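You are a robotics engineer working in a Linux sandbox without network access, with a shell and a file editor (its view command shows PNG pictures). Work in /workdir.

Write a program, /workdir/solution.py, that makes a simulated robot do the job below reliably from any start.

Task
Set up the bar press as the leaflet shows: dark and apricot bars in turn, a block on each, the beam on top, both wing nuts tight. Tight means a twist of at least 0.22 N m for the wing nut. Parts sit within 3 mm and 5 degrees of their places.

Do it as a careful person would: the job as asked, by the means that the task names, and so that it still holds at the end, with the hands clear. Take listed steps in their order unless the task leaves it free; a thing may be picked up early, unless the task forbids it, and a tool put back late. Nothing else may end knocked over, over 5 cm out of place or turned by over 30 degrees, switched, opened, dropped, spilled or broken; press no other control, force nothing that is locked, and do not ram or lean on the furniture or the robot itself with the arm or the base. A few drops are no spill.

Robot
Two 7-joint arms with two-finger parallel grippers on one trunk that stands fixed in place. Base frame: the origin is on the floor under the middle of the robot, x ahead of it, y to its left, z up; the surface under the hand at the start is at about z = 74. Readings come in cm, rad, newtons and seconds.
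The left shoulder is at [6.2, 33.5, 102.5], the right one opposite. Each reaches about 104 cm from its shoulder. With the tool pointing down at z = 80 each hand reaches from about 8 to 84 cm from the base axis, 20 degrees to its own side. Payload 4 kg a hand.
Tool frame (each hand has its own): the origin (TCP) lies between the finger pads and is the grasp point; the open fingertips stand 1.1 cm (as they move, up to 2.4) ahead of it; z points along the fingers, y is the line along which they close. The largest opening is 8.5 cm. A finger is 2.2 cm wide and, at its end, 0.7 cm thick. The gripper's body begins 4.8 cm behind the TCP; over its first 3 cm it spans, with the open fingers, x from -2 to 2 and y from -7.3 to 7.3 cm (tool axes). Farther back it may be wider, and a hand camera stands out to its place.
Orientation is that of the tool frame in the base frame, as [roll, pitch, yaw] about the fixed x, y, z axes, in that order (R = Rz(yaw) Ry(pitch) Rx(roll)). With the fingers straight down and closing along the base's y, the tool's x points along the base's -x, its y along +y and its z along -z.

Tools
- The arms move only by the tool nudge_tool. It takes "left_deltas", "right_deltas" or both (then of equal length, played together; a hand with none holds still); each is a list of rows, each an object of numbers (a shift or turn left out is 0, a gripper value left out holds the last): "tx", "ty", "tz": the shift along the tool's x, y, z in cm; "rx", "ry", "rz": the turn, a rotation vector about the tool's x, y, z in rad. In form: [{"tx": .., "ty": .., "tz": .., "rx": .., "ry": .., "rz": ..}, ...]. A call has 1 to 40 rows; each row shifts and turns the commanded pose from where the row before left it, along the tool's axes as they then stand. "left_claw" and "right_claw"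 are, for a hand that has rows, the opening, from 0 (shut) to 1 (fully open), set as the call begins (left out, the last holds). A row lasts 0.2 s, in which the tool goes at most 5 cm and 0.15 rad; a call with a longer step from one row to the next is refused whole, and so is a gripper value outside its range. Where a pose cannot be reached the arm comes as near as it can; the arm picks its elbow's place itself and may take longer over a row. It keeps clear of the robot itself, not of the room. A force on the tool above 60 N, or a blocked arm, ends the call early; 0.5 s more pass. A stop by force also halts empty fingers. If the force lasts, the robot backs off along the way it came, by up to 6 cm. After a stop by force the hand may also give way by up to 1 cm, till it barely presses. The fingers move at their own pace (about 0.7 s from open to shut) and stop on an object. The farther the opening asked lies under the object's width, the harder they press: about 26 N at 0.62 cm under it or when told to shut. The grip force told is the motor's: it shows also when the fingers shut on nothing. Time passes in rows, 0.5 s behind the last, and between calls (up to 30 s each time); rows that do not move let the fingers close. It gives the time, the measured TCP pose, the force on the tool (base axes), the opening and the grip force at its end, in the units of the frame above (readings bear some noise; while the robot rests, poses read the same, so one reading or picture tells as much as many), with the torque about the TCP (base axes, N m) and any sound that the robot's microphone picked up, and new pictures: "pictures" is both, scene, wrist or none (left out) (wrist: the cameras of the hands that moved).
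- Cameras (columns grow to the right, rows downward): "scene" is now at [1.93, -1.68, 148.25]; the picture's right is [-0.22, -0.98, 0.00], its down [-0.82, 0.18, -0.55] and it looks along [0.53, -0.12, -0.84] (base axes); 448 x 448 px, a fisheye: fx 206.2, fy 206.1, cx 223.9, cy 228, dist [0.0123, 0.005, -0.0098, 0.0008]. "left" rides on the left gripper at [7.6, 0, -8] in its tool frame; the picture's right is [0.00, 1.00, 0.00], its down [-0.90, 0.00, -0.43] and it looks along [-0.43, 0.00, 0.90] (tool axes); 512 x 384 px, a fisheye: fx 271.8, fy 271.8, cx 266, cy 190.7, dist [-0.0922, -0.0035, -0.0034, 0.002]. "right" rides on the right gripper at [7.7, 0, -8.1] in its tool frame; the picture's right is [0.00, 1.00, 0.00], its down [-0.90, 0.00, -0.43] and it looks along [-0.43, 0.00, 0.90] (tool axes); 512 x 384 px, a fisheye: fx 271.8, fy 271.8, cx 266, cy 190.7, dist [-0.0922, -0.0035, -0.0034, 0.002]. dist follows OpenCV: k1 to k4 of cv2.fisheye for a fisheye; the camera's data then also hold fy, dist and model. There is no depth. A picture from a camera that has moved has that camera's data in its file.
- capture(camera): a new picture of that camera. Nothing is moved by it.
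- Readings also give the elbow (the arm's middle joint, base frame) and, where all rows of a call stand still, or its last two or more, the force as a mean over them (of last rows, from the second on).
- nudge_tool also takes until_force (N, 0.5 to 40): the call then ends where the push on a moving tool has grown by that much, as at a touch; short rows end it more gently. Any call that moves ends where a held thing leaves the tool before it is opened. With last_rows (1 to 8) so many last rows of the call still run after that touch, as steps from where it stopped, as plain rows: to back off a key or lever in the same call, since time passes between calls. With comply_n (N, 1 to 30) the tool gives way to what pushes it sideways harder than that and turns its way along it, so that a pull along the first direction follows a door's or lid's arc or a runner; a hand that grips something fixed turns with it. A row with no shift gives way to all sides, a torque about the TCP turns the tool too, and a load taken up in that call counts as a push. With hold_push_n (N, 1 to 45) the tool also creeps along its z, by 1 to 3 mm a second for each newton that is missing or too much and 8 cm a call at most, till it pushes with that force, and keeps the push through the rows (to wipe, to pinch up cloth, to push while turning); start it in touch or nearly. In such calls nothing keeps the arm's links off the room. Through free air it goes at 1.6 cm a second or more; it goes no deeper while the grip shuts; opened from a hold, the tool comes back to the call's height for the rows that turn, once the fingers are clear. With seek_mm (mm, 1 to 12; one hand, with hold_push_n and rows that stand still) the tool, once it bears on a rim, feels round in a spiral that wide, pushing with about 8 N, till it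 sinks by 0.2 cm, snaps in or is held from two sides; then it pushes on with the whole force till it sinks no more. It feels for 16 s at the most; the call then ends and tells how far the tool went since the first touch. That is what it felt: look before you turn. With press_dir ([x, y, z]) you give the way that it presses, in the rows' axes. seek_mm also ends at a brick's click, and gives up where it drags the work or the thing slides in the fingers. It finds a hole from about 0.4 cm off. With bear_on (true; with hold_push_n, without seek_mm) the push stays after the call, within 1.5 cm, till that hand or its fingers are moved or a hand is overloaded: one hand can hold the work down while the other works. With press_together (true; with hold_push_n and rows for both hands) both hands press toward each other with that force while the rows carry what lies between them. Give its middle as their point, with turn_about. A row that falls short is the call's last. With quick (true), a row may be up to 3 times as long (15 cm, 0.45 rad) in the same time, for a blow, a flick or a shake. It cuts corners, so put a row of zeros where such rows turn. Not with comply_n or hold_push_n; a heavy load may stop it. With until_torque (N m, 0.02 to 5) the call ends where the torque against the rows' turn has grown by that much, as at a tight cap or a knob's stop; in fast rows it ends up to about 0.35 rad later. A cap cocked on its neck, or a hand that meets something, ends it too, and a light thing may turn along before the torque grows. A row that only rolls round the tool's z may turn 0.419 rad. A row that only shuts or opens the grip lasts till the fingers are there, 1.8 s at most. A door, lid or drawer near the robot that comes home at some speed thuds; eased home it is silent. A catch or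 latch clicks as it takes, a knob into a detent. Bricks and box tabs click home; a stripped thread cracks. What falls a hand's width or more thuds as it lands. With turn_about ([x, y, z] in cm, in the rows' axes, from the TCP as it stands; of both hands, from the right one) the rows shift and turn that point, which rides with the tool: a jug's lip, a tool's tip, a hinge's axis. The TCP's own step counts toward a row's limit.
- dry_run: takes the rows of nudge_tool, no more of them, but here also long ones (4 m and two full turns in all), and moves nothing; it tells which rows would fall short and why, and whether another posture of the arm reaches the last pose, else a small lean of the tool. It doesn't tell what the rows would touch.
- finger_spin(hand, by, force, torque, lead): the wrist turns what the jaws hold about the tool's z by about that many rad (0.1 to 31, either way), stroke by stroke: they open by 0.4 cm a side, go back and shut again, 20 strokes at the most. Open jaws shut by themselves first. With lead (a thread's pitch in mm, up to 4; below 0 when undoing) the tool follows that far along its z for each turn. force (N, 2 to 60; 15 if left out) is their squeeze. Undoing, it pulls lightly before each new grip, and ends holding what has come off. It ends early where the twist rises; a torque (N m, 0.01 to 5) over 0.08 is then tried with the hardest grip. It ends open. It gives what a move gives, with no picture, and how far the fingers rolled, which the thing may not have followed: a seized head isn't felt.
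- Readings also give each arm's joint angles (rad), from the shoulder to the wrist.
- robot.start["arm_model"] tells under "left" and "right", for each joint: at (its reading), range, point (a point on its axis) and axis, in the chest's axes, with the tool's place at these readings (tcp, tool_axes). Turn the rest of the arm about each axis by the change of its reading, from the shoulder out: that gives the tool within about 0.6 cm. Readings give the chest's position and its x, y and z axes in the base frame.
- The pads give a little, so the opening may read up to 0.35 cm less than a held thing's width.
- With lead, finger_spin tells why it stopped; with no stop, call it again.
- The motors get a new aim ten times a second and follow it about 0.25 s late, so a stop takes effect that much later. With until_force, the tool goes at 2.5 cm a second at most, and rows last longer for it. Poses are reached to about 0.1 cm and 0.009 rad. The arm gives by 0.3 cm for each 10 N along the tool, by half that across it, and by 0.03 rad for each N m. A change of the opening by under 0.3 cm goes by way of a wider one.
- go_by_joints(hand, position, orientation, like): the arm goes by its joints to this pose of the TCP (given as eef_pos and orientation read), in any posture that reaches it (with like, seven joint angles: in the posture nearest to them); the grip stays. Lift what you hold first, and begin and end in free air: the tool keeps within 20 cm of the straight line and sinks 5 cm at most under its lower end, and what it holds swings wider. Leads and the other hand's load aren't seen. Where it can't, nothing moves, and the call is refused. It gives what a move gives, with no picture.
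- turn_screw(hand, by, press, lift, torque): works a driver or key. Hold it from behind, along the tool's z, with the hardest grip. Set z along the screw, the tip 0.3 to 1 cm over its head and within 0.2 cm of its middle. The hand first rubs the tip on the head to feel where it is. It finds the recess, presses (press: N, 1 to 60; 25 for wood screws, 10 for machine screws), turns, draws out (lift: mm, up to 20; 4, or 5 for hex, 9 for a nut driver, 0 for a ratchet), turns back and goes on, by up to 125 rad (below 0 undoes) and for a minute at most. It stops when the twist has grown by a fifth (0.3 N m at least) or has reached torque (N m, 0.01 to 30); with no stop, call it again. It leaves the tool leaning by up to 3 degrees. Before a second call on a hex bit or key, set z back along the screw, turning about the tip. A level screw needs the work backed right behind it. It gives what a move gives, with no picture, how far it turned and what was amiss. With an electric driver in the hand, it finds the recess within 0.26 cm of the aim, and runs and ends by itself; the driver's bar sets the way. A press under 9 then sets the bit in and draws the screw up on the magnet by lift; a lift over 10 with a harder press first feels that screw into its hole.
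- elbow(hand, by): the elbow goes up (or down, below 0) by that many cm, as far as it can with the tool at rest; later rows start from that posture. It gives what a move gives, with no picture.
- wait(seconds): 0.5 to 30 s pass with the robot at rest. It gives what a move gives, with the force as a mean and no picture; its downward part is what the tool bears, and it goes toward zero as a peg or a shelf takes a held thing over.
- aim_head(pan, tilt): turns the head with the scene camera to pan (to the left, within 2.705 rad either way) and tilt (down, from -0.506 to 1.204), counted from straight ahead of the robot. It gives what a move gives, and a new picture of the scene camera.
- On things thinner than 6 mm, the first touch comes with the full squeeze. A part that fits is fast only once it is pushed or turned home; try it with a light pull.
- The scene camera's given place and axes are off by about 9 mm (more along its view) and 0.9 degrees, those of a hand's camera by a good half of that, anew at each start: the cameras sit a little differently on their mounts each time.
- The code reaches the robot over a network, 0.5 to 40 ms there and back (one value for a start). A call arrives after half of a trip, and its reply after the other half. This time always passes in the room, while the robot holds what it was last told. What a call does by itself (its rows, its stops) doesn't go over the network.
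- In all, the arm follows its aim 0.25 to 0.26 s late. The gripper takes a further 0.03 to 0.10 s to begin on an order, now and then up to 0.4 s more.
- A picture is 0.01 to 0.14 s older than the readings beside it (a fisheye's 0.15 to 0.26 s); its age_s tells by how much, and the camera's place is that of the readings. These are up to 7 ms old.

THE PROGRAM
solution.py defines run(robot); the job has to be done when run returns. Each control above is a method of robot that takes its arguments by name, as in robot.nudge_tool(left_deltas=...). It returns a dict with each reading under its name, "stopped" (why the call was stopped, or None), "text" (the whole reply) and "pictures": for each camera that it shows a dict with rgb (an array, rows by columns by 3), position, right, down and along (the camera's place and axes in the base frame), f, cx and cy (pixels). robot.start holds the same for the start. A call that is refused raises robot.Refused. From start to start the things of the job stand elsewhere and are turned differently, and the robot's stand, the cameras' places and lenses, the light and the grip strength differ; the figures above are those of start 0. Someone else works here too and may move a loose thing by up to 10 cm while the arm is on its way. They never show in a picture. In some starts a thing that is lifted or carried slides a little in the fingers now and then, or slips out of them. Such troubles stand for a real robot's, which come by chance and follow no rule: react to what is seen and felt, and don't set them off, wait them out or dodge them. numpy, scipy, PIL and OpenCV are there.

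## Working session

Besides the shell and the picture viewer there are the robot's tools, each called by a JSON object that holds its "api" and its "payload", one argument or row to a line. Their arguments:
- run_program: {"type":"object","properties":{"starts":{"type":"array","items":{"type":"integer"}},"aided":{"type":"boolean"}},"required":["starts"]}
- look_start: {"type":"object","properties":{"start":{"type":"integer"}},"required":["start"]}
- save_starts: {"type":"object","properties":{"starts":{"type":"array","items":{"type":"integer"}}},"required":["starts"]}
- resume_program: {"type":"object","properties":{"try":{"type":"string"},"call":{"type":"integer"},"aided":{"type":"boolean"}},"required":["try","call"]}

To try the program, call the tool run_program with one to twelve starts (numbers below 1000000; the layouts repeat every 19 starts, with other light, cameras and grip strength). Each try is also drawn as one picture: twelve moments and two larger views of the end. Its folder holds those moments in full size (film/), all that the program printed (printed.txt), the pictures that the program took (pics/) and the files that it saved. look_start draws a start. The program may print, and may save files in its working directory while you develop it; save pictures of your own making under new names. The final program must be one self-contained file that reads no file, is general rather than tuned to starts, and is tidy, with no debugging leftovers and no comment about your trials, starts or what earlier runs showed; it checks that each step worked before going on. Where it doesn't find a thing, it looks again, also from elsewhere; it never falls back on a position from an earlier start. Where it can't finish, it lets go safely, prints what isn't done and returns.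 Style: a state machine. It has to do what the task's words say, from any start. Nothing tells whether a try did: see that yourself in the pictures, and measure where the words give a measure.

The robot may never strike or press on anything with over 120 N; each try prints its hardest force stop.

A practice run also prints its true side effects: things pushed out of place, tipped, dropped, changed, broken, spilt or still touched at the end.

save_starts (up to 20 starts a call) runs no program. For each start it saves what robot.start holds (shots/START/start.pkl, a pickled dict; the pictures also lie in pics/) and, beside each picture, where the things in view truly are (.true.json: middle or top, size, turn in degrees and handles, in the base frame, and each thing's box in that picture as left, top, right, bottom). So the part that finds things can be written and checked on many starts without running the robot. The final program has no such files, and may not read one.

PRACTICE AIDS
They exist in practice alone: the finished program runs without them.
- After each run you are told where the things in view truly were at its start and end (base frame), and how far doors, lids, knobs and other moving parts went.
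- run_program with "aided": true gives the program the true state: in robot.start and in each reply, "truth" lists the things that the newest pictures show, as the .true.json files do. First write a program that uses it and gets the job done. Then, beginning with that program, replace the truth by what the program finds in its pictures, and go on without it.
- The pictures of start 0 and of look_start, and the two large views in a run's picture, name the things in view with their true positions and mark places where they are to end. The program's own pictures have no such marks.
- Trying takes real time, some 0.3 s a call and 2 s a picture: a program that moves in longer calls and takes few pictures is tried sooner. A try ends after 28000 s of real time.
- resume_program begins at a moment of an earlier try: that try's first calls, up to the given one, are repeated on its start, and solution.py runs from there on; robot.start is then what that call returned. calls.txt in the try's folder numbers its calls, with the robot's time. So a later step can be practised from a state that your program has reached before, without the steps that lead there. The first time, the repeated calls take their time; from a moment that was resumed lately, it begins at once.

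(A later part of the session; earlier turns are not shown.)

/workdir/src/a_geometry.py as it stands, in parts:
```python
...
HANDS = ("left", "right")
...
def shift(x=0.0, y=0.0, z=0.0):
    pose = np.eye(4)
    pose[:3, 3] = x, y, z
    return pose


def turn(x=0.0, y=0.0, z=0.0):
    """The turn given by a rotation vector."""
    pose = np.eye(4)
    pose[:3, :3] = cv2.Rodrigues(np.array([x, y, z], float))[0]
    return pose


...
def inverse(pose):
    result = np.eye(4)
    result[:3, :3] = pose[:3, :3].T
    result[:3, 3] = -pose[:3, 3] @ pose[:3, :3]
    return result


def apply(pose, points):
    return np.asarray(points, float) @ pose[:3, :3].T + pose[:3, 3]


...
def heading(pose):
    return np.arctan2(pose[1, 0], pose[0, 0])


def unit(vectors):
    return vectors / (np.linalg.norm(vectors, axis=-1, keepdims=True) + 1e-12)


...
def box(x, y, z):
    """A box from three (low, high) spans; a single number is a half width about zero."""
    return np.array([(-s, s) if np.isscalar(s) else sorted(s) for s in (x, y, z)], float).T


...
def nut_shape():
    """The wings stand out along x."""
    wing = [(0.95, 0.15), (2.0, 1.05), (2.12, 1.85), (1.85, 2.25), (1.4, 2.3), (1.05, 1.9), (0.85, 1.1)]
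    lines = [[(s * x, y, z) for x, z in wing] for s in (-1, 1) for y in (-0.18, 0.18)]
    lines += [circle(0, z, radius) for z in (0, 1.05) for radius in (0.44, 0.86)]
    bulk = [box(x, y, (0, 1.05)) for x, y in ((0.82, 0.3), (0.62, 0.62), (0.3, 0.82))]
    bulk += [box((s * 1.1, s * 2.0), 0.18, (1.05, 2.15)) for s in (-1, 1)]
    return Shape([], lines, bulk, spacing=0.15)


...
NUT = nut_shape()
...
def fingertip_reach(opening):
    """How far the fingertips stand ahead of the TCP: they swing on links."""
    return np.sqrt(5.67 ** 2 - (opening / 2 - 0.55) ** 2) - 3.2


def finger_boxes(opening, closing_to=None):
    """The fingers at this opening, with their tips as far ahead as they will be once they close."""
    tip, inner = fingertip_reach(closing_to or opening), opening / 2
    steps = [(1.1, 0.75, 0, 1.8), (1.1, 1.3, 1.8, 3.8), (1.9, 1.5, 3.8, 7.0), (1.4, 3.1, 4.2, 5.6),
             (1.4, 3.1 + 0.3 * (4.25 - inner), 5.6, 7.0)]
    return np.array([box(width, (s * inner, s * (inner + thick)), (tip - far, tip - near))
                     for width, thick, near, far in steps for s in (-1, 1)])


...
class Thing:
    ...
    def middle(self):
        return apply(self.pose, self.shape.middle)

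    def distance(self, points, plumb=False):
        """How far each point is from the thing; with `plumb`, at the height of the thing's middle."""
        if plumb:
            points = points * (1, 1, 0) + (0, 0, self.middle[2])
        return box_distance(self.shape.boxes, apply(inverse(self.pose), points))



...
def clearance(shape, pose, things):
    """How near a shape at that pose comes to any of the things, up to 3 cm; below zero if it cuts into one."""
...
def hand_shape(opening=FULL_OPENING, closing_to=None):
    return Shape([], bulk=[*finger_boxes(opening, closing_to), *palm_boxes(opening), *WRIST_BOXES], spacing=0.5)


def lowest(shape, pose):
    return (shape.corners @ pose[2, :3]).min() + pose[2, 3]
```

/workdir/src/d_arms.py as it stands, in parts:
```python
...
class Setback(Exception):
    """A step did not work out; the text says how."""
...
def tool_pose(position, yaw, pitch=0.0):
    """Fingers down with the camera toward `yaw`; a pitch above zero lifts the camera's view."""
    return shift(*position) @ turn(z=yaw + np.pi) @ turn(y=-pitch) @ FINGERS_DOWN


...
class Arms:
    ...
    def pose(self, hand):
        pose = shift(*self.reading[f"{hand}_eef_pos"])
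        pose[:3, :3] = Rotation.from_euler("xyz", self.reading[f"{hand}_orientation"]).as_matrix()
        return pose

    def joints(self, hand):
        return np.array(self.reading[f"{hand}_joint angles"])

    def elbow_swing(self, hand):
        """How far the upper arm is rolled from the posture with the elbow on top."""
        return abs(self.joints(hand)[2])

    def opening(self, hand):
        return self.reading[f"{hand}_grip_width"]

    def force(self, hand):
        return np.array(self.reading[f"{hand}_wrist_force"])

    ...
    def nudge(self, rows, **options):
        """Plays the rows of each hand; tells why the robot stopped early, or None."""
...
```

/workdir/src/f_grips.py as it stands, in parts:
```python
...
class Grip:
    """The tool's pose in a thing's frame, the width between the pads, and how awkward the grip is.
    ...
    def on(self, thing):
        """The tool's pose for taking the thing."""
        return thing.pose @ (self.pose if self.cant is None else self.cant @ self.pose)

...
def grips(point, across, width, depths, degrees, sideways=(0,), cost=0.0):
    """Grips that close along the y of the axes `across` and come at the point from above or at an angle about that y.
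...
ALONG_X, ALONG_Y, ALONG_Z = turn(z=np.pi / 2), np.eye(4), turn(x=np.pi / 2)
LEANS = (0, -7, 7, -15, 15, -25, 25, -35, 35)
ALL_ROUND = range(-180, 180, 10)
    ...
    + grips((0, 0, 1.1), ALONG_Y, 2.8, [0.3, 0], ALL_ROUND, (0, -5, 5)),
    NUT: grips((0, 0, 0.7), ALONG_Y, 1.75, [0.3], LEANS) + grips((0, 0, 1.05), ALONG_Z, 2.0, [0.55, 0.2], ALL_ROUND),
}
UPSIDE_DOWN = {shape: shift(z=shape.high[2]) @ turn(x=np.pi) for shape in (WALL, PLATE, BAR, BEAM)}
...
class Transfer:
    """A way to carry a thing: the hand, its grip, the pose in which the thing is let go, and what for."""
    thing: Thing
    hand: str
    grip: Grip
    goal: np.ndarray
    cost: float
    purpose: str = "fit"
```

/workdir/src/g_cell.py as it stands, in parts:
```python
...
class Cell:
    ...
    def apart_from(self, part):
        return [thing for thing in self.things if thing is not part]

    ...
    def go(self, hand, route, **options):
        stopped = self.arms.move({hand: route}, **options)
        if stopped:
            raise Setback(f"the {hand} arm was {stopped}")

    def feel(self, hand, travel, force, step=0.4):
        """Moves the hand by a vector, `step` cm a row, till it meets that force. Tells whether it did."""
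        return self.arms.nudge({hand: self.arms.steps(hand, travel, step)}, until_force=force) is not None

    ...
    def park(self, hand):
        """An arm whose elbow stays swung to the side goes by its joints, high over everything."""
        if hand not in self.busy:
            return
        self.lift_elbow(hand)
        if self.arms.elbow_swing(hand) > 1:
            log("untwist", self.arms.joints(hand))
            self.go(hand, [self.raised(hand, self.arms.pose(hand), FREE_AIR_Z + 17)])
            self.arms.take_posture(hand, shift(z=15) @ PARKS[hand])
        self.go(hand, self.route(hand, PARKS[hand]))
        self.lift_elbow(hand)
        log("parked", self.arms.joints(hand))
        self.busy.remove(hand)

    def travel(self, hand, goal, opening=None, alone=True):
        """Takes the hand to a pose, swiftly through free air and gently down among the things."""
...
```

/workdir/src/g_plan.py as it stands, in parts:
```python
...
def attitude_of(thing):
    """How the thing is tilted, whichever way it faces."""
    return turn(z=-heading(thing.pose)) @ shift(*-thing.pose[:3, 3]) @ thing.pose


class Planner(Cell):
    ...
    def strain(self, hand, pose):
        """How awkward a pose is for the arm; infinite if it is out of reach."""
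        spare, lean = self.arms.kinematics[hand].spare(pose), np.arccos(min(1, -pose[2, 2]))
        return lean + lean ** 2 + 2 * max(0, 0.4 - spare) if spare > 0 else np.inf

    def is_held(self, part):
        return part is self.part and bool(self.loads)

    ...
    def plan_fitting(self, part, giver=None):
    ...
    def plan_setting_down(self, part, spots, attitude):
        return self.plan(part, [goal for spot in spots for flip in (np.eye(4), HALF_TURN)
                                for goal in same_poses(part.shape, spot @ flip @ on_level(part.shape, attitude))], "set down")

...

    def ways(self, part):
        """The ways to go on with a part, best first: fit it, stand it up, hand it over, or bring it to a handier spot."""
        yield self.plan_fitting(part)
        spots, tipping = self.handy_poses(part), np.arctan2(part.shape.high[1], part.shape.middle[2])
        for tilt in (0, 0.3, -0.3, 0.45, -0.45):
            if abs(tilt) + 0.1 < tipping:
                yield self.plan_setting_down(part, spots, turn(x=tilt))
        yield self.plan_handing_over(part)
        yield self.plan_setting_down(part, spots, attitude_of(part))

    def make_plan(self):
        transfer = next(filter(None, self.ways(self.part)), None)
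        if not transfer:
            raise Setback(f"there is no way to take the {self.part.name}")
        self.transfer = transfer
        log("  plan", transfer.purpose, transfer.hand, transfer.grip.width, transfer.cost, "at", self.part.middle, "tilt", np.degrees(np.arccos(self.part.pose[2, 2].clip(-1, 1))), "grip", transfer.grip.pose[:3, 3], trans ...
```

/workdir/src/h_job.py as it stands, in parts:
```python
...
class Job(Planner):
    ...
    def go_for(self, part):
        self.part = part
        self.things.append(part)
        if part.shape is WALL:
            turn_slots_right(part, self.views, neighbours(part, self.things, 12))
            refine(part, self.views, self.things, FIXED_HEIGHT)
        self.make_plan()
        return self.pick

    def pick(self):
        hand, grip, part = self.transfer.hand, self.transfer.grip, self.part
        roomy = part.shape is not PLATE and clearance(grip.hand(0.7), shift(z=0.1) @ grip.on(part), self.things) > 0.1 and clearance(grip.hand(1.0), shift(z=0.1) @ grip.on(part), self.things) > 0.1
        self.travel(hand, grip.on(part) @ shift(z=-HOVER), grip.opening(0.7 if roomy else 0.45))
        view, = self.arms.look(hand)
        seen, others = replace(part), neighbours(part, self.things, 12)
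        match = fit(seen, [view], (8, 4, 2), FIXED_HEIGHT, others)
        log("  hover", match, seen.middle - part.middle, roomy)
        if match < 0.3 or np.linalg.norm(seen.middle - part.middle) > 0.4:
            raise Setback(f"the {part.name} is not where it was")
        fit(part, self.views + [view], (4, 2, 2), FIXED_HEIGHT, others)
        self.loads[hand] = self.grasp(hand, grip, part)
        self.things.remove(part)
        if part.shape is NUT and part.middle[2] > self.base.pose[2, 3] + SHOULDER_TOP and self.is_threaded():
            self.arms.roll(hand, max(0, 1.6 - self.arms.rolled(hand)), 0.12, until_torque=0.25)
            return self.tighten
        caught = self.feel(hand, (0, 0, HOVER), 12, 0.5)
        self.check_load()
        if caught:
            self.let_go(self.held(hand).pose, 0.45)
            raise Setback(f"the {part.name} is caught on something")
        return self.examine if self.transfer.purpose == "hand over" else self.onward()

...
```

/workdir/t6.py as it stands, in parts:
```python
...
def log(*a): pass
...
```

```bash
cd /workdir; for s in 29 31 10 12; do echo == $s; grep -v -E "hover|at grip|rack|wall \[|plate \[|bar \[|block \[|beam \[|parked|elbow|calibr" runs/033_start$s/log.txt | cut -c1-130 | head -50; done
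```

```text
== 29
[75s #40] nut [[28.6, -20.2, 76.5], [38.1, -39.0, 74.9]]
[121s #49] SEEN 0.616 [ 37.98 -39.1   74.87] tilt 90.0 moved [-0.08 -0.08  0.  ]
[121s #49] RELOCATE 2.0
[143s #59] ne 1634, in grasp
    raise Setback(f"the fingers met something before the {part.name}")
<run_path>.Setback: the fingers met something before the nut

[177s #70] SEEN 0.574 [ 37.99 -39.07  74.87] tilt 90.0 moved [0.03 0.03 0.  ]
[177s #70] RELOCATE 2.0
[198s #79]   closed [ 0.04 -0.   -0.54] [0.3 1.2 1.3] 1.09 36.8
[198s #79] tion.py", line 1638, in grasp
    raise Setback(f"the {part.name} is not between the fingers")
<run_path>.Setback: the nut is not between the fingers

[232s #90] SEEN 0.597 [ 37.65 -39.5   74.87] tilt 90.0 moved [-0.31 -0.42  0.  ]
[232s #90] RELOCATE 2.0
[254s #101]   closed [-0.05  0.02 -0.48] [0.5 0.2 2.6] 1.08 36.8
[254s #101] tion.py", line 1638, in grasp
    raise Setback(f"the {part.name} is not between the fingers")
<run_path>.Setback: the nut is not between the fingers

[289s #112] SEEN 0.618 [ 37.19 -39.79  74.87] tilt 90.0 moved [-0.45 -0.28  0.  ]
[289s #112] RELOCATE 2.0
[310s #123]   closed [-0.01  0.03  0.02] [-0.5  0.8 -0.1] 1.93 36.9
[322s #127]   set down [0.03 0.   0.02] [33.7  -2.58 76.27] 0.0
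[337s #137] SEEN 0.649 [33.71 -3.76 76.27] tilt 90.0 moved [ 0.01 -0.1   0.  ]
[354s #141] TIP arc 0.6 0 right True -0.063 -0.076 [0.  0.3 0.5]
[360s #144]     -1.841 -0.72 [-0.3 -1.  -0.2] None
[375s #155] SEEN 0.761 [33.57 -2.69 76.48] tilt 0.0 moved [-0.13  1.07  0.2 ]
[402s #168]   closed [0.03 0.03 0.  ] [-0.3  0.   0.5] 1.79 36.7
[414s #173] DROPPED
[427s #181] SEEN 0.721 [39.36 -0.71 76.48] tilt 0.0 moved [ 1.37 -0.1  -4.47]
[427s #181] self.transfer.hand, self.transfer.grip, self.part
                       ^^^^^^^^^^^^^^^^^^
AttributeError: 'NoneType' object has no attribute 'hand'

[471s #193] SEEN 0.729 [39.38 -0.69 76.48] tilt 0.0 moved [0.01 0.02 0.  ]
[471s #193] self.transfer.hand, self.transfer.grip, self.part
                       ^^^^^^^^^^^^^^^^^^
AttributeError: 'NoneType' object has no attribute 'hand'

[510s #204] SEEN 0.739 [39.37 -0.68 76.48] tilt 0.0 moved [-0.01  0.01  0.  ]
[510s #204] self.transfer.hand, self.transfer.grip, self.part
                       ^^^^^^^^^^^^^^^^^^
AttributeError: 'NoneType' object has no attribute 'hand'

[549s #215] SEEN 0.725 [39.37 -0.69 76.48] tilt 0.0 moved [ 0.01 -0.01  0.  ]
[549s #215] self.transfer.hand, self.transfer.grip, self.part
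                       ^^^^^^^^^^^^^^^^^^
AttributeError: 'NoneType' object has no attribute 'hand'
== 31
[78s #41] nut [[27.3, -12.4, 76.5], [57.7, -44.6, 74.9]]
[146s #60]   locate nut 1 [(7, 1.1, 0.68, 1.39, [57.8, -44.5, 75.0]), (10, 1.09, 0.68, 1.38, [57.8, -44.5, 75.0]), (8, 1.08, 0.67,
[146s #60] SEEN 0.357 [ 57.75 -44.47  75.02] tilt 93.082 moved [0.03 0.09 0.15]
[146s #60] RELOCATE 2.0
[178s #69]   closed [-0.01 -0.01 -0.32] [0.  1.3 4.3] 1.1 20.4
[178s #69] tion.py", line 1638, in grasp
    raise Setback(f"the {part.name} is not between the fingers")
<run_path>.Setback: the nut is not between the fingers

[234s #89]   locate nut 1 [(8, 1.05, 0.64, 1.36, [58.1, -44.9, 75.0]), (2, 1.04, 0.63, 1.37, [58.1, -44.9, 75.0]), (5, 1.04, 0.63,
[234s #89] SEEN 0.36 [ 58.05 -44.89  75.03] tilt 93.79 moved [ 0.31 -0.43  0.01]
[260s #92] TIP arc 1.0 0 right True 0.028 -0.313 [-0.1 -0.6 -0.3]
[265s #95]     -1.854 -0.84 [-0.8 -1.2 -0.8] None
[279s #106] SEEN 0.76 [ 58.3  -44.3   75.08] tilt 0.0 moved [0.25 0.59 0.04]
[302s #117]   closed [ 0.05  0.02 -0.07] [-0.3 -0.9  0.6] 1.79 20.4
[315s #122] DROPPED
[326s #130] SEEN 0.737 [40.53 -4.27 76.48] tilt 0.0 moved [-0.43  0.3  -4.52]
[353s #142]   closed [0.01 0.07 0.03] [-0.3  0.3  0.6] 1.83 20.8
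[366s #147] DROPPED
[400s #164]   locate nut 1 [(5, 0.87, 0.51, 1.22, [41.0, -9.3, 76.3]), (1, 0.87, 0.51, 1.2, [41.0, -9.3, 76.3]), (10, 0.87, 0.51, 
[400s #164] SEEN 0.419 [40.96 -9.26 76.29] tilt 124.274 moved [-2.6  -1.64 -4.71]
[425s #167] TIP push 0.6 3 left True -0.037 -0.183 [0.7 0.8 0. ]
[432s #170]     -2.908 -0.87 [-0.3  0.8 -0.1] None
[446s #181] SEEN 0.729 [42.18 -8.03 76.48] tilt 0.0 moved [1.22 1.24 0.18]
[466s #190]   closed [ 0.03  0.06 -0.02] [-0.6 -0.5  0.6] 1.8 20.8
[477s #195] DROPPED
[490s #203] SEEN 0.51 [46.39 -3.02 76.29] tilt 123.186 moved [ 3.03  1.42 -4.73]
[503s #206] TIP arc 0.6 0 left True 0.04 -0.19 [-0.3 -0.6  1.4]
[510s #209]     -2.857 -1.02 [-0.1 -0.2 -0.8] None
[524s #220] SEEN 0.613 [45.21 -3.72 76.48] tilt 0.0 moved [-1.19 -0.7   0.19]
[547s #232]   closed [-0.07  0.03  0.01] [-0.6  0.  -0.1] 1.8 21.0
[562s #237] DROPPED
[578s #245] SEEN 0.507 [46.29 -8.07 76.29] tilt 123.186 moved [ 2.77 -2.22 -4.76]
[595s #248] TIP push 1.0 3 left True -0.11 -0.14 [-0.6 -0.2  0.8]
[603s #251]     -2.948 -0.74 [-0.5  0.  -0.9] None
[617s #262] SEEN 0.682 [44.62 -7.18 76.48] tilt 0.0 moved [-1.67  0.89  0.19]
[638s #273]   closed [-0.06  0.05  0.04] [ 0.6  0.1 -0.5] 1.81 20.9
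[652s #278] DROPPED
[668s #286] SEEN 0.517 [ 46.94 -13.62  76.29] tilt 123.186 moved [ 3.47 -1.72 -4.76]
[684s #289] TIP arc 1.0 0 left True -0.074 -0.2 [0.4 0.1 1.3]
[692s #292]     -2.621 -0.2 [ 0.  -1.6 11.2] None
[733s #314]   locate nut 1 [(8, 0.89, 0.5, 1.27, [45.8, -13.7, 76.4]), (4, 0.88, 0.5, 1.27, [45.8, -13.7, 76.3]), (3, 0.88, 0.5, 1
[733s #314] SEEN 0.46 [ 45.84 -13.69  76.35] tilt 96.396 moved [-1.1  -0.07  0.07]
[764s #318] TIP push 0.6 3 left True -0.042 -0.282 [0.1 0.2 0.2]
[770s #321]     -1.921 -0.87 [ 0.4 -0.3  0.4] None
== 10
[74s #39] nut [[28.5, -20.3, 76.5], [38.1, -39.1, 74.9]]
[120s #48] SEEN 0.618 [ 37.94 -39.13  74.87] tilt 90.0 moved [-0.21 -0.    0.  ]
[120s #48] RELOCATE 2.0
[139s #56]   closed [ 0.06 -0.03 -0.51] [0.7 0.4 0.5] 1.07 33.0
[139s #56] tion.py", line 1638, in grasp
    raise Setback(f"the {part.name} is not between the fingers")
<run_path>.Setback: the nut is not between the fingers

[173s #67] SEEN 0.607 [ 37.51 -39.65  74.87] tilt 90.0 moved [-0.43 -0.52  0.  ]
[173s #67] RELOCATE 2.0
[194s #76]   closed [-0.05 -0.04  0.01] [-0.6 -0.5  0.7] 1.93 32.6
[206s #80]   set down [-0.03 -0.13  0.08] [35.05 -2.37 76.27] 0.0
[220s #90] SEEN 0.647 [35.52 -3.63 76.27] tilt 90.0 moved [-0.07 -0.33  0.  ]
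[233s #93] TIP push 1.0 3 right True 0.039 -0.076 [-0.1  0.9  1.1]
[238s #96]     -1.894 -0.23 [ 0.   0.9 -0.2] None
[252s #107] SEEN 0.639 [35.66 -4.22 76.29] tilt 123.186 moved [ 0.14 -0.59  0.02]
[264s #110] TIP arc 1.0 0 right True -0.068 -0.18 [ 0.  -0.4 -0.4]
[271s #113]     -2.887 -0.97 [-0.5  0.3  0.9] None
[285s #124] SEEN 0.776 [34.8  -3.42 76.48] tilt 0.0 moved [-0.87  0.8   0.19]
[314s #137]   closed [-0.01  0.02  0.02] [-0.2  1.1  0.9] 1.78 32.4
[327s #142] DROPPED
[338s #150] SEEN 0.576 [37.58  3.88 76.48] tilt 0.0 moved [ 0.85  0.48 -4.62]
[367s #163]   closed [-0.04 -0.   -0.08] [-0.6 -0.8  0.6] 1.81 33.0
[382s #168] DROPPED
[393s #176] SEEN 0.599 [34.24 -2.66 76.27] tilt 90.0 moved [-0.03  1.5  -4.7 ]
[410s #180] TIP push 0.6 3 right True -0.017 -0.076 [0.2 0.  0.6]
[416s #183]     -1.904 -1.1 [ 0.  -0.9 -0.4] None
[431s #194] SEEN 0.613 [33.98 -1.84 76.29] tilt 123.186 moved [-0.27  0.82  0.02]
[446s #197] TIP arc 0.6 0 right True -0.033 -0.18 [ 0.   0.3 -0.1]
[453s #200]     -2.873 -0.93 [-0.2  0.3 -0.1] None
[467s #211] SEEN 0.776 [33.81 -3.09 76.48] tilt 0.0 moved [-0.16 -1.25  0.19]
[494s #224]   closed [-0.05  0.08  0.05] [ 1.  -0.3  1.2] 1.8 33.2
[506s #228] ", line 1265, in travel
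    raise Setback(f"the {hand} arm did not get where it should")
<run_path>.Setback: the left arm did not get where it should

[506s #229] SOUND None
[535s #235] ack: the left arm was stopped in row 10 (left hand): the arm was blocked (upper arm on something outside); the command

== 12
[76s #40] nut [[27.3, -12.4, 76.5], [57.7, -44.6, 74.9]]
[145s #59]   locate nut 1 [(1, 1.09, 0.67, 1.37, [57.7, -44.5, 75.0]), (5, 1.08, 0.68, 1.37, [57.7, -44.5, 75.0]), (4, 1.08, 0.68,
[145s #59] SEEN 0.389 [ 57.75 -44.49  75.01] tilt 93.341 moved [0.01 0.11 0.14]
[145s #59] RELOCATE 2.0
[180s #70]   closed [-0.03 -0.1  -0.29] [-0.4  0.5  4.7] 1.11 28.3
[180s #70] tion.py", line 1638, in grasp
    raise Setback(f"the {part.name} is not between the fingers")
<run_path>.Setback: the nut is not between the fingers

[215s #81] SEEN 0.641 [ 58.   -44.85  74.87] tilt 90.0 moved [ 0.26 -0.37 -0.14]
[215s #81] RELOCATE 2.0
[236s #91]   closed [-0.   -0.04 -0.03] [0.5 0.2 1.9] 2.05 27.4
[248s #95]   set down [ 0.01 -0.07  0.01] [42.06 -6.9  76.27] 0.0
[262s #105] SEEN 0.676 [41.96 -8.1  76.27] tilt 90.0 moved [-0.1  -0.13  0.  ]
[273s #108] TIP push 0.6 3 right True 0.014 -0.076 [ 0.2 -0.7  0.2]
[279s #111]     -1.916 -0.82 [0.  0.2 0.4] None
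[293s #122] SEEN 0.742 [42.1  -6.84 76.48] tilt 0.0 moved [0.15 1.25 0.2 ]
[322s #134]   closed [-0.12  0.08 -0.02] [ 0.1  0.3 -0.3] 1.79 28.1
[324s #135] 0, in check_load
    raise Setback(f"the {self.part.name} has slipped out of the fingers")
<run_path>.Setback: the nut has slipped out of the fingers

[364s #148] SEEN 0.536 [43.75 -9.06 76.29] tilt 123.186 moved [ 1.72 -2.13 -3.76]
[379s #151] TIP arc 0.6 0 left True 0.085 -0.16 [-0.4  1.1  1.6]
[386s #154]     -2.876 -1.04 [ 0.2 -0.2  0.5] None
[401s #165] SEEN 0.682 [42.72 -8.27 76.48] tilt 0.0 moved [-1.03  0.79  0.19]
[422s #176]   closed [-0.    0.04 -0.03] [ 1.1 -0.5 -0.2] 1.8 27.9
[446s #182] DROPPED
[465s #190] SEEN 0.613 [42.96 -7.19 76.48] tilt 0.0 moved [ 0.24 -0.92 -4.53]
[489s #203]   closed [ 0.02  0.03 -0.06] [ 0.7  0.3 -0.2] 1.8 28.0
[502s #208] DROPPED
[514s #216] SEEN 0.612 [46.74 -5.05 76.29] tilt 123.186 moved [ 3.52  2.24 -4.64]
[527s #219] TIP push 1.0 3 left True -0.129 -0.2 [-0.2 -0.4  1.2]
[534s #222]     -2.876 -0.66 [-0.3  0.2  0.4] None
[548s #233] SEEN 0.641 [45.17 -6.29 76.48] tilt 0.0 moved [-1.57 -1.24  0.19]
[570s #244]   closed [-0.02 -0.    0.  ] [-0.1 -0.7  0.7] 1.79 28.1
[582s #249] DROPPED
[593s #257] SEEN 0.595 [46.51 -8.56 76.29] tilt 123.186 moved [ 3.24  1.74 -4.71]
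[606s #260] TIP arc 1.0 0 left True -0.152 -0.19 [-0.8 -0.4  0.8]
[613s #263]     -2.842 -1.05 [ 0.9 -0.5  0.6] None
[627s #274] SEEN 0.656 [45.25 -9.14 76.48] tilt 0.0 moved [-1.26 -0.58  0.19]
[649s #285]   closed [-0.04  0.    0.02] [-0.4  0.1 -0.3] 1.81 27.8
[661s #290] DROPPED
[673s #298] SEEN 0.506 [46.9  -8.27 76.27] tilt 90.0 moved [ 3.62  2.07 -4.68]
[687s #301] TIP push 0.6 3 left True 0.01 -0.086 [-0.3  0.3  1. ]
[693s #304]     -1.9 -1.21 [ 0.2  0.3 -0.4] None
[707s #315] SEEN 0.505 [46.61 -7.64 76.27] tilt 90.0 moved [-0.3   0.63  0.  ]
[720s #318] TIP arc 0.6 0 left True 0.162 -0.086 [-0.8  0.1  0.7]
[725s #321]     -1.926 -0.72 [ 1.1  0.6 -0.3] None
```

```bash
cd /workdir; tail -22 runs/033_start10/log.txt | cut -c1-200; tail -14 runs/033_start10/calls.txt | cut -c1-200; ls runs/033_start10/film
```

```text
[382s #168] DROPPED
[393s #176] SEEN 0.599 [34.24 -2.66 76.27] tilt 90.0 moved [-0.03  1.5  -4.7 ]
[403s #177] elbow [ 0.34  0.5  -0.65  1.85  0.37  0.92  1.92]
[410s #180] TIP push 0.6 3 right True -0.017 -0.076 [0.2 0.  0.6]
[416s #183]     -1.904 -1.1 [ 0.  -0.9 -0.4] None
[431s #194] SEEN 0.613 [33.98 -1.84 76.29] tilt 123.186 moved [-0.27  0.82  0.02]
[446s #197] TIP arc 0.6 0 right True -0.033 -0.18 [ 0.   0.3 -0.1]
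[453s #200]     -2.873 -0.93 [-0.2  0.3 -0.1] None
[467s #211] SEEN 0.776 [33.81 -3.09 76.48] tilt 0.0 moved [-0.16 -1.25  0.19]
[476s #212] parked [-0.02  0.25  0.53  2.01 -0.16  0.92  0.14]
[484s #216]   hover 0.554 [-0.03 -0.01  0.  ] True
[493s #223]   at grip [-0.06 -0.03  0.09] [ 0.1 -0.2 -0.3] 
[494s #224]   closed [-0.05  0.08  0.05] [ 1.  -0.3  1.2] 1.8 33.2
[504s #226] elbow [-0.14  0.7  -0.98  2.53 -3.06  0.72 -0.83]
[506s #228] ", line 1265, in travel
    raise Setback(f"the {hand} arm did not get where it should")
<run_path>.Setback: the left arm did not get where it should

[506s #229] SOUND None
[531s #233] elbow [-0.22  0.69 -1.03  2.53 -3.05  0.65 -0.84]
[535s #235] ack: the left arm was stopped in row 10 (left hand): the arm was blocked (upper arm on something outside); the commanded pose is now the measured one

225 495.8 s nudge_tool
226 504.5 s nudge_tool
227 505.5 s elbow
228 506.4 s nudge_tool
229 507.5 s nudge_tool
230 508.6 s nudge_tool
231 509.5 s nudge_tool
232 510.6 s nudge_tool
233 531.1 s wait
234 532.1 s elbow
235 535.4 s nudge_tool
236 536.3 s nudge_tool
237 538.5 s nudge_tool
238 540.2 s nudge_tool
00_0s.png
01_27s.png
02_60s.png
03_109s.png
04_135s.png
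05_182s.png
06_231s.png
07_272s.png
08_327s.png
09_387s.png
10_479s.png
11_540s.png
```

View /workdir/runs/033_start10/film.png

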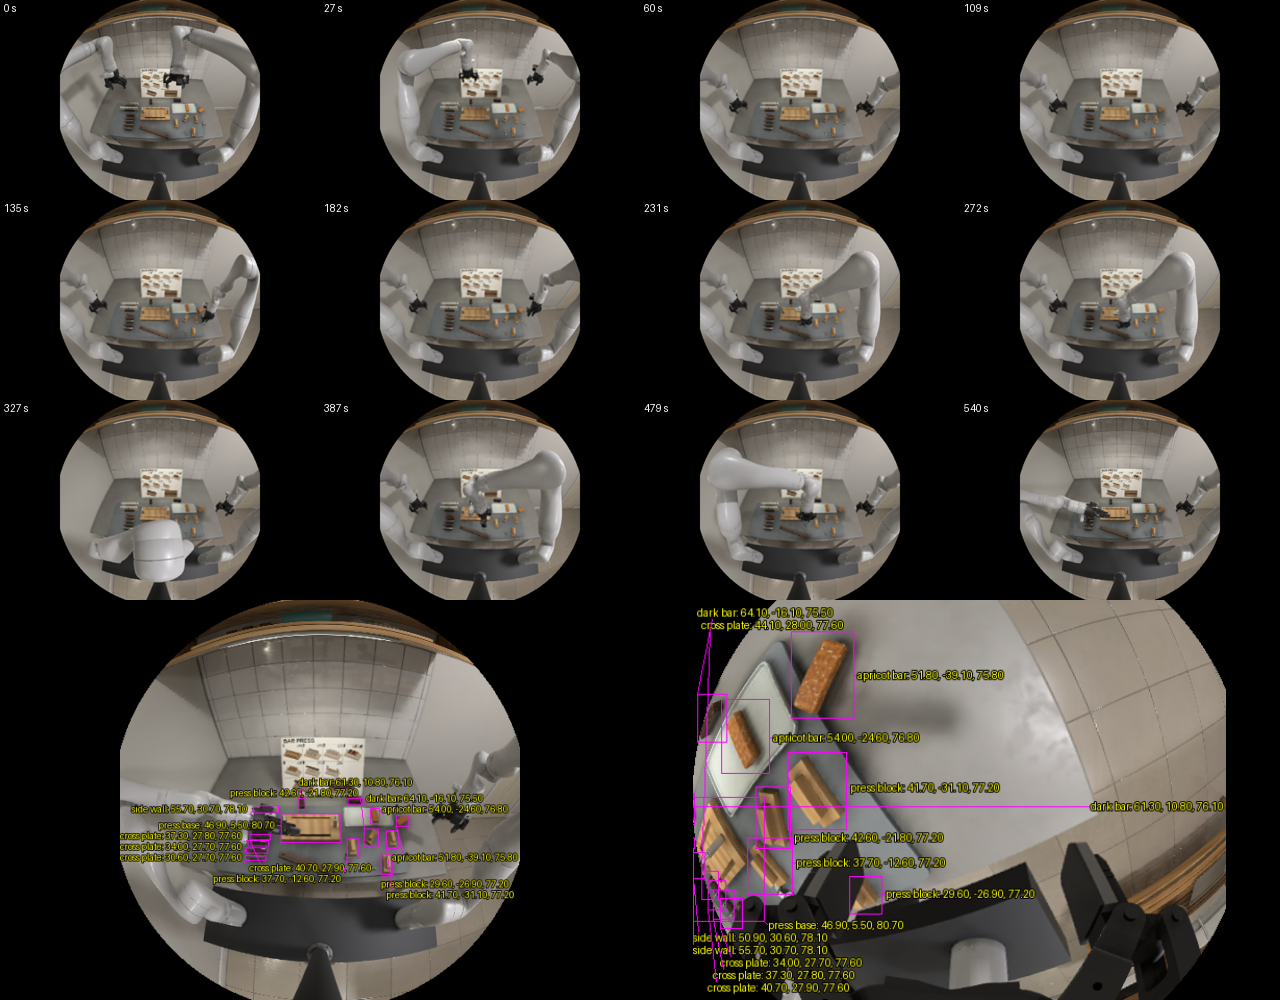

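```bash
cd /workdir; cp -r src /tmp/src_bak5
python - <<'E'
def sub(p,a,b):
    s=open(p).read(); assert a in s,(p,a); open(p,'w').write(s.replace(a,b))
sub('src/a_geometry.py',"(1.1, 0.75, 0, 1.8), (1.1, 1.3, 1.8, 3.8)","(1.1, 0.7, 0, 0.4), (1.1, 1.25, 0.4, 3.8)")
sub('src/a_geometry.py',"box((s * 1.1, s * 2.0), 0.18, (1.05, 2.15))","box((s * 0.95, s * 2.0), 0.18, (1.05, 2.15))")
sub('src/h_job.py'," and clearance(grip.hand(1.0), shift(z=0.1) @ grip.on(part), self.things) > 0.1","")
sub('src/h_job.py',"clearance(grip.hand(0.7), shift(z=0.1) @ grip.on(part), self.things) > 0.1","clearance(grip.hand(0.9), shift(z=0.1) @ grip.on(part), self.things) > 0.1")
sub('src/f_grips.py',"""+ grips((0, 0, 1.05), ALONG_Z, 2.0, [0.55, 0.2], ALL_ROUND),
""","""+ grips((0, 0, 2.0), ALONG_Y, 0.36, [0.75, 0.5], LEANS, (-1.5, 1.5))
    + grips((0, 0, 0.52), ALONG_Z, 1.05, [-0.1, -0.25, -0.4], ALL_ROUND, (0, -0.4, 0.4)),
""")
sub('src/f_grips.py','''    """A way to carry a thing: the hand, its grip, the pose in which the thing is let go, and what for."""''',
'''    """A way to move a thing: the hand, its grip, the pose in which the thing is let go, and what for.

    A thing that is dragged has the `path` of the fingertips, as a list of steps.
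    """''')
sub('src/f_grips.py','''    purpose: str = "fit"''','''    purpose: str = "fit"
    path: list = None''')
sub('src/g_plan.py','''    def ways(self, part):
        """The ways to go on with a part, best first: fit it, stand it up, hand it over, or bring it to a handier spot."""
        yield self.plan_fitting(part)
''','''    def plan_dragging(self, part, point, path, goal, yaws):
        """Shut fingertips that bear on a point of the part and follow the path, clear of all else; or None."""
        stops = np.cumsum([(0, 0, 0.3), *path], axis=0)
        options = []
        for hand, yaw, pitch in itertools.product(HANDS, yaws, (0, 0.3)):
            tool = tool_pose(point, yaw, pitch) @ shift(z=-fingertip_reach(0))
            cost = max(self.strain(hand, shift(*stop) @ tool) for stop in stops) + 3 * pitch
            options.append(Transfer(part, hand, Grip(inverse(part.pose) @ tool, 0.0, 0.0), goal, cost, "drag", path))
        return next((option for option in sorted(options, key=lambda option: option.cost) if option.cost < np.inf and all(
            clearance(hand_shape(0.0), shift(*stop) @ option.grip.on(part), self.apart_from(part)) > 0.1 for stop in stops)), None)

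    def plan_tipping(self, nut):
        """A nut that lies on its side is rolled onto its foot by the foot's upper rim, in an arc."""
        axis, up = nut.pose[:3, 2], np.array([0, 0, 1.0])
        back, rim = -unit(axis * (1, 1, 0)), nut.pose[:3, 3] + 0.83 * unit(up - axis[2] * axis)
        on_wings = float(axis[2] < -0.3)
        path = [-0.12 * up, on_wings * (back - 0.25 * up), 0.7 * back, 1.2 * back - 0.55 * up]
        yaw = np.arctan2(back[1], back[0]) + np.pi / 2
        goal = shift(*rim[:2] + (0.4 + on_wings) * back[:2], lowest(NUT, nut.pose)) @ turn(z=yaw)
        if abs(axis[2]) > 0.7 or clearance(NUT, shift(z=0.6) @ goal, self.apart_from(nut)) < 0.3:
            return None
        return self.plan_dragging(nut, rim, path, goal, (yaw, yaw + np.pi))

    def plan_clearing(self, part):
        """Drags a part that cannot be taken where it lies toward more room."""
        others = [thing for thing in self.apart_from(part) if highest(thing.shape, thing.pose) > lowest(part.shape, part.pose) + 0.3]
        wire = apply(part.pose, part.shape.wire)
        over_middle = np.r_[part.middle[:2], wire[:, 2].max()] - np.arange(0, 10, 0.05)[:, None] * (0, 0, 1)
        point = over_middle[np.argmax(part.distance(over_middle) < 0.05)]

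        def room(step):
            rooms = [clearance(part.shape, shift(*share * step) @ part.pose, others) for share in (0, 0.3, 0.6, 1)]
            nearness = min(np.linalg.norm(point + step - arm.shoulder) for arm in self.arms.kinematics.values())
            return sum(rooms[2:]) - 0.1 * abs(nearness - 55) if min(rooms) > min(rooms[0], 0) - 0.1 else -np.inf

        steps = {k: apply(turn(z=k * np.pi / 8), (6, 0, 0)) for k in range(16)}
        rooms = {k: room(step) for k, step in steps.items()}
        plans = (self.plan_dragging(part, point, [(0, 0, -0.2), steps[k] / 2, steps[k] / 2], shift(*steps[k]) @ part.pose,
                                    heading(part.pose) + np.arange(8) * np.pi / 4)
                 for k in sorted(rooms, key=rooms.get, reverse=True) if rooms[k] > -np.inf)
        return next(filter(None, plans), None)

    def ways(self, part):
        """The ways to go on with a part, best first: fit it, stand it up, hand it over, or bring it to a handier spot."""
        yield self.plan_fitting(part)
        if part.shape is NUT and not self.is_held(part):
            yield self.plan_tipping(part)
''')
sub('src/g_plan.py','''        yield self.plan_setting_down(part, spots, attitude_of(part))
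''','''        yield self.plan_setting_down(part, spots, attitude_of(part))
        if not self.is_held(part):
            yield self.plan_clearing(part)
''')
sub('src/a_geometry.py','''    return (shape.corners @ pose[2, :3]).min() + pose[2, 3]''','''    return (shape.corners @ pose[2, :3]).min() + pose[2, 3]


def highest(shape, pose):
    return (shape.corners @ pose[2, :3]).max() + pose[2, 3]''')
sub('src/h_job.py','''        self.make_plan()
        return self.pick

''','''        self.make_plan()
        return self.drag if self.transfer.purpose == "drag" else self.pick

    def drag(self):
        hand = self.transfer.hand
        self.travel(hand, shift(z=0.7) @ self.transfer.grip.on(self.part), 0)
        if not self.feel(hand, (0, 0, -1.3), 2.5, 0.15):
            raise Setback(f"the {self.part.name} is not where it was")
        self.arms.nudge({hand: [row for step in self.transfer.path for row in self.arms.steps(hand, step, 0.12)]}, until_force=20)
        log("  dragged", self.transfer.path[-1], self.arms.force(hand), self.arms.reading["stopped"] or "")
        self.part.pose = self.transfer.goal
        self.go(hand, [shift(z=3) @ self.arms.pose(hand)], speed=1)
        return self.search

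''')
sub('src/d_arms.py','''        return abs(self.joints(hand)[2])
''','''        return abs(self.joints(hand)[2])

    def is_twisted(self, hand):
        return self.elbow_swing(hand) > 1 or abs(self.joints(hand)[4]) > 2.2
''')
sub('src/g_cell.py','''        if self.arms.elbow_swing(hand) > 1:
            log("untwist"''','''        if self.arms.is_twisted(hand):
            log("untwist"''')
sub('src/g_cell.py','''        if self.arms.elbow_swing(hand) > 1:
            self.park(hand)''','''        if self.arms.is_twisted(hand):
            self.park(hand)''')
sub('src/g_cell.py','An arm whose elbow stays swung to the side goes by its joints','An arm that stays twisted goes by its joints')
E
(python t6.py 0 2 3 4 5 6 7 8 9 > /tmp/a.txt &  python t6.py 10 11 12 13 14 15 16 17 18 > /tmp/b.txt; wait); cat /tmp/a.txt /tmp/b.txt
```

```text
0 8 [block [ 56. -51.] 90 2s -> set down right w5.1 [ 41. -25.] tilt0 leans 50,40 c2.8]
2 5 p:l0.8 d:l1.2
3 8 p:r0.8 p:r0.9 [apricot bar [ 69. -28.] 90 3s -> set down left w7.6 [41. 42.] tilt0 leans 50,40 c5.2]
4 15 [apricot bar [ 65. -48.] 0 9s -> set down right w7.6 [ 52. -10.] tilt0 leans 0,0 c0.5]
5 7 p:r1.0 p:r1.1
6 7 p:r0.9 p:r1.0
7 10 p:l0.9 d:r0.9 [nut [ 58. -32.] 0 3s -> set down right w0.36 [46. -9.] tilt0 leans 0,0 c0.4]
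8 13 p:r1.1 p:r1.2 [apricot bar [ 53. -40.] 90 7s -> set down right w7.6 [28. -3.] tilt0 leans 60,30 c4.8] b:r2.6
9 9 [block [76. -8.] 112 4s -> hand over right w7.8 [42.  0.] tilt51 leans 8,69 c6.2]
10 16 p:r1.1 missing [dark bar [ 64. -16.] 90 4s -> set down left w7.6 [42. 42.] tilt0 leans 50,40 c4.8] [nut [ 38. -39.] 97 9s -> set down right w1.05 [29. -0.] tilt83 leans 7,7 c0.7]
11 7 d:l1.7 a:r1.1
12 15 p:r0.9 p:r1.0 [dark bar [ 50. -43.] 0 9s -> set down right w3.0 [45. -8.] tilt0 leans 0,0 c1.5] b:r0.9 [nut [ 58. -44.] 93 0s -> drag right w0.0 [ 58. -43.] tilt0 leans 0,93 c0.0]
13 8 
14 23 [apricot bar [ 54. -53.] 0 13s -> set down right w7.6 [ 38. -18.] tilt0 leans 0,0 c0.7] [block [ 43. -57.] 112 2s -> set down right w5.1 [41. 26.] tilt17 leans 32,63 c3.8]
15 8 p:r0.8 p:r0.9 b:r0.9
16 5 p:r1.0 p:r1.1
17 6 p:r0.9 p:r1.0
18 4 
```

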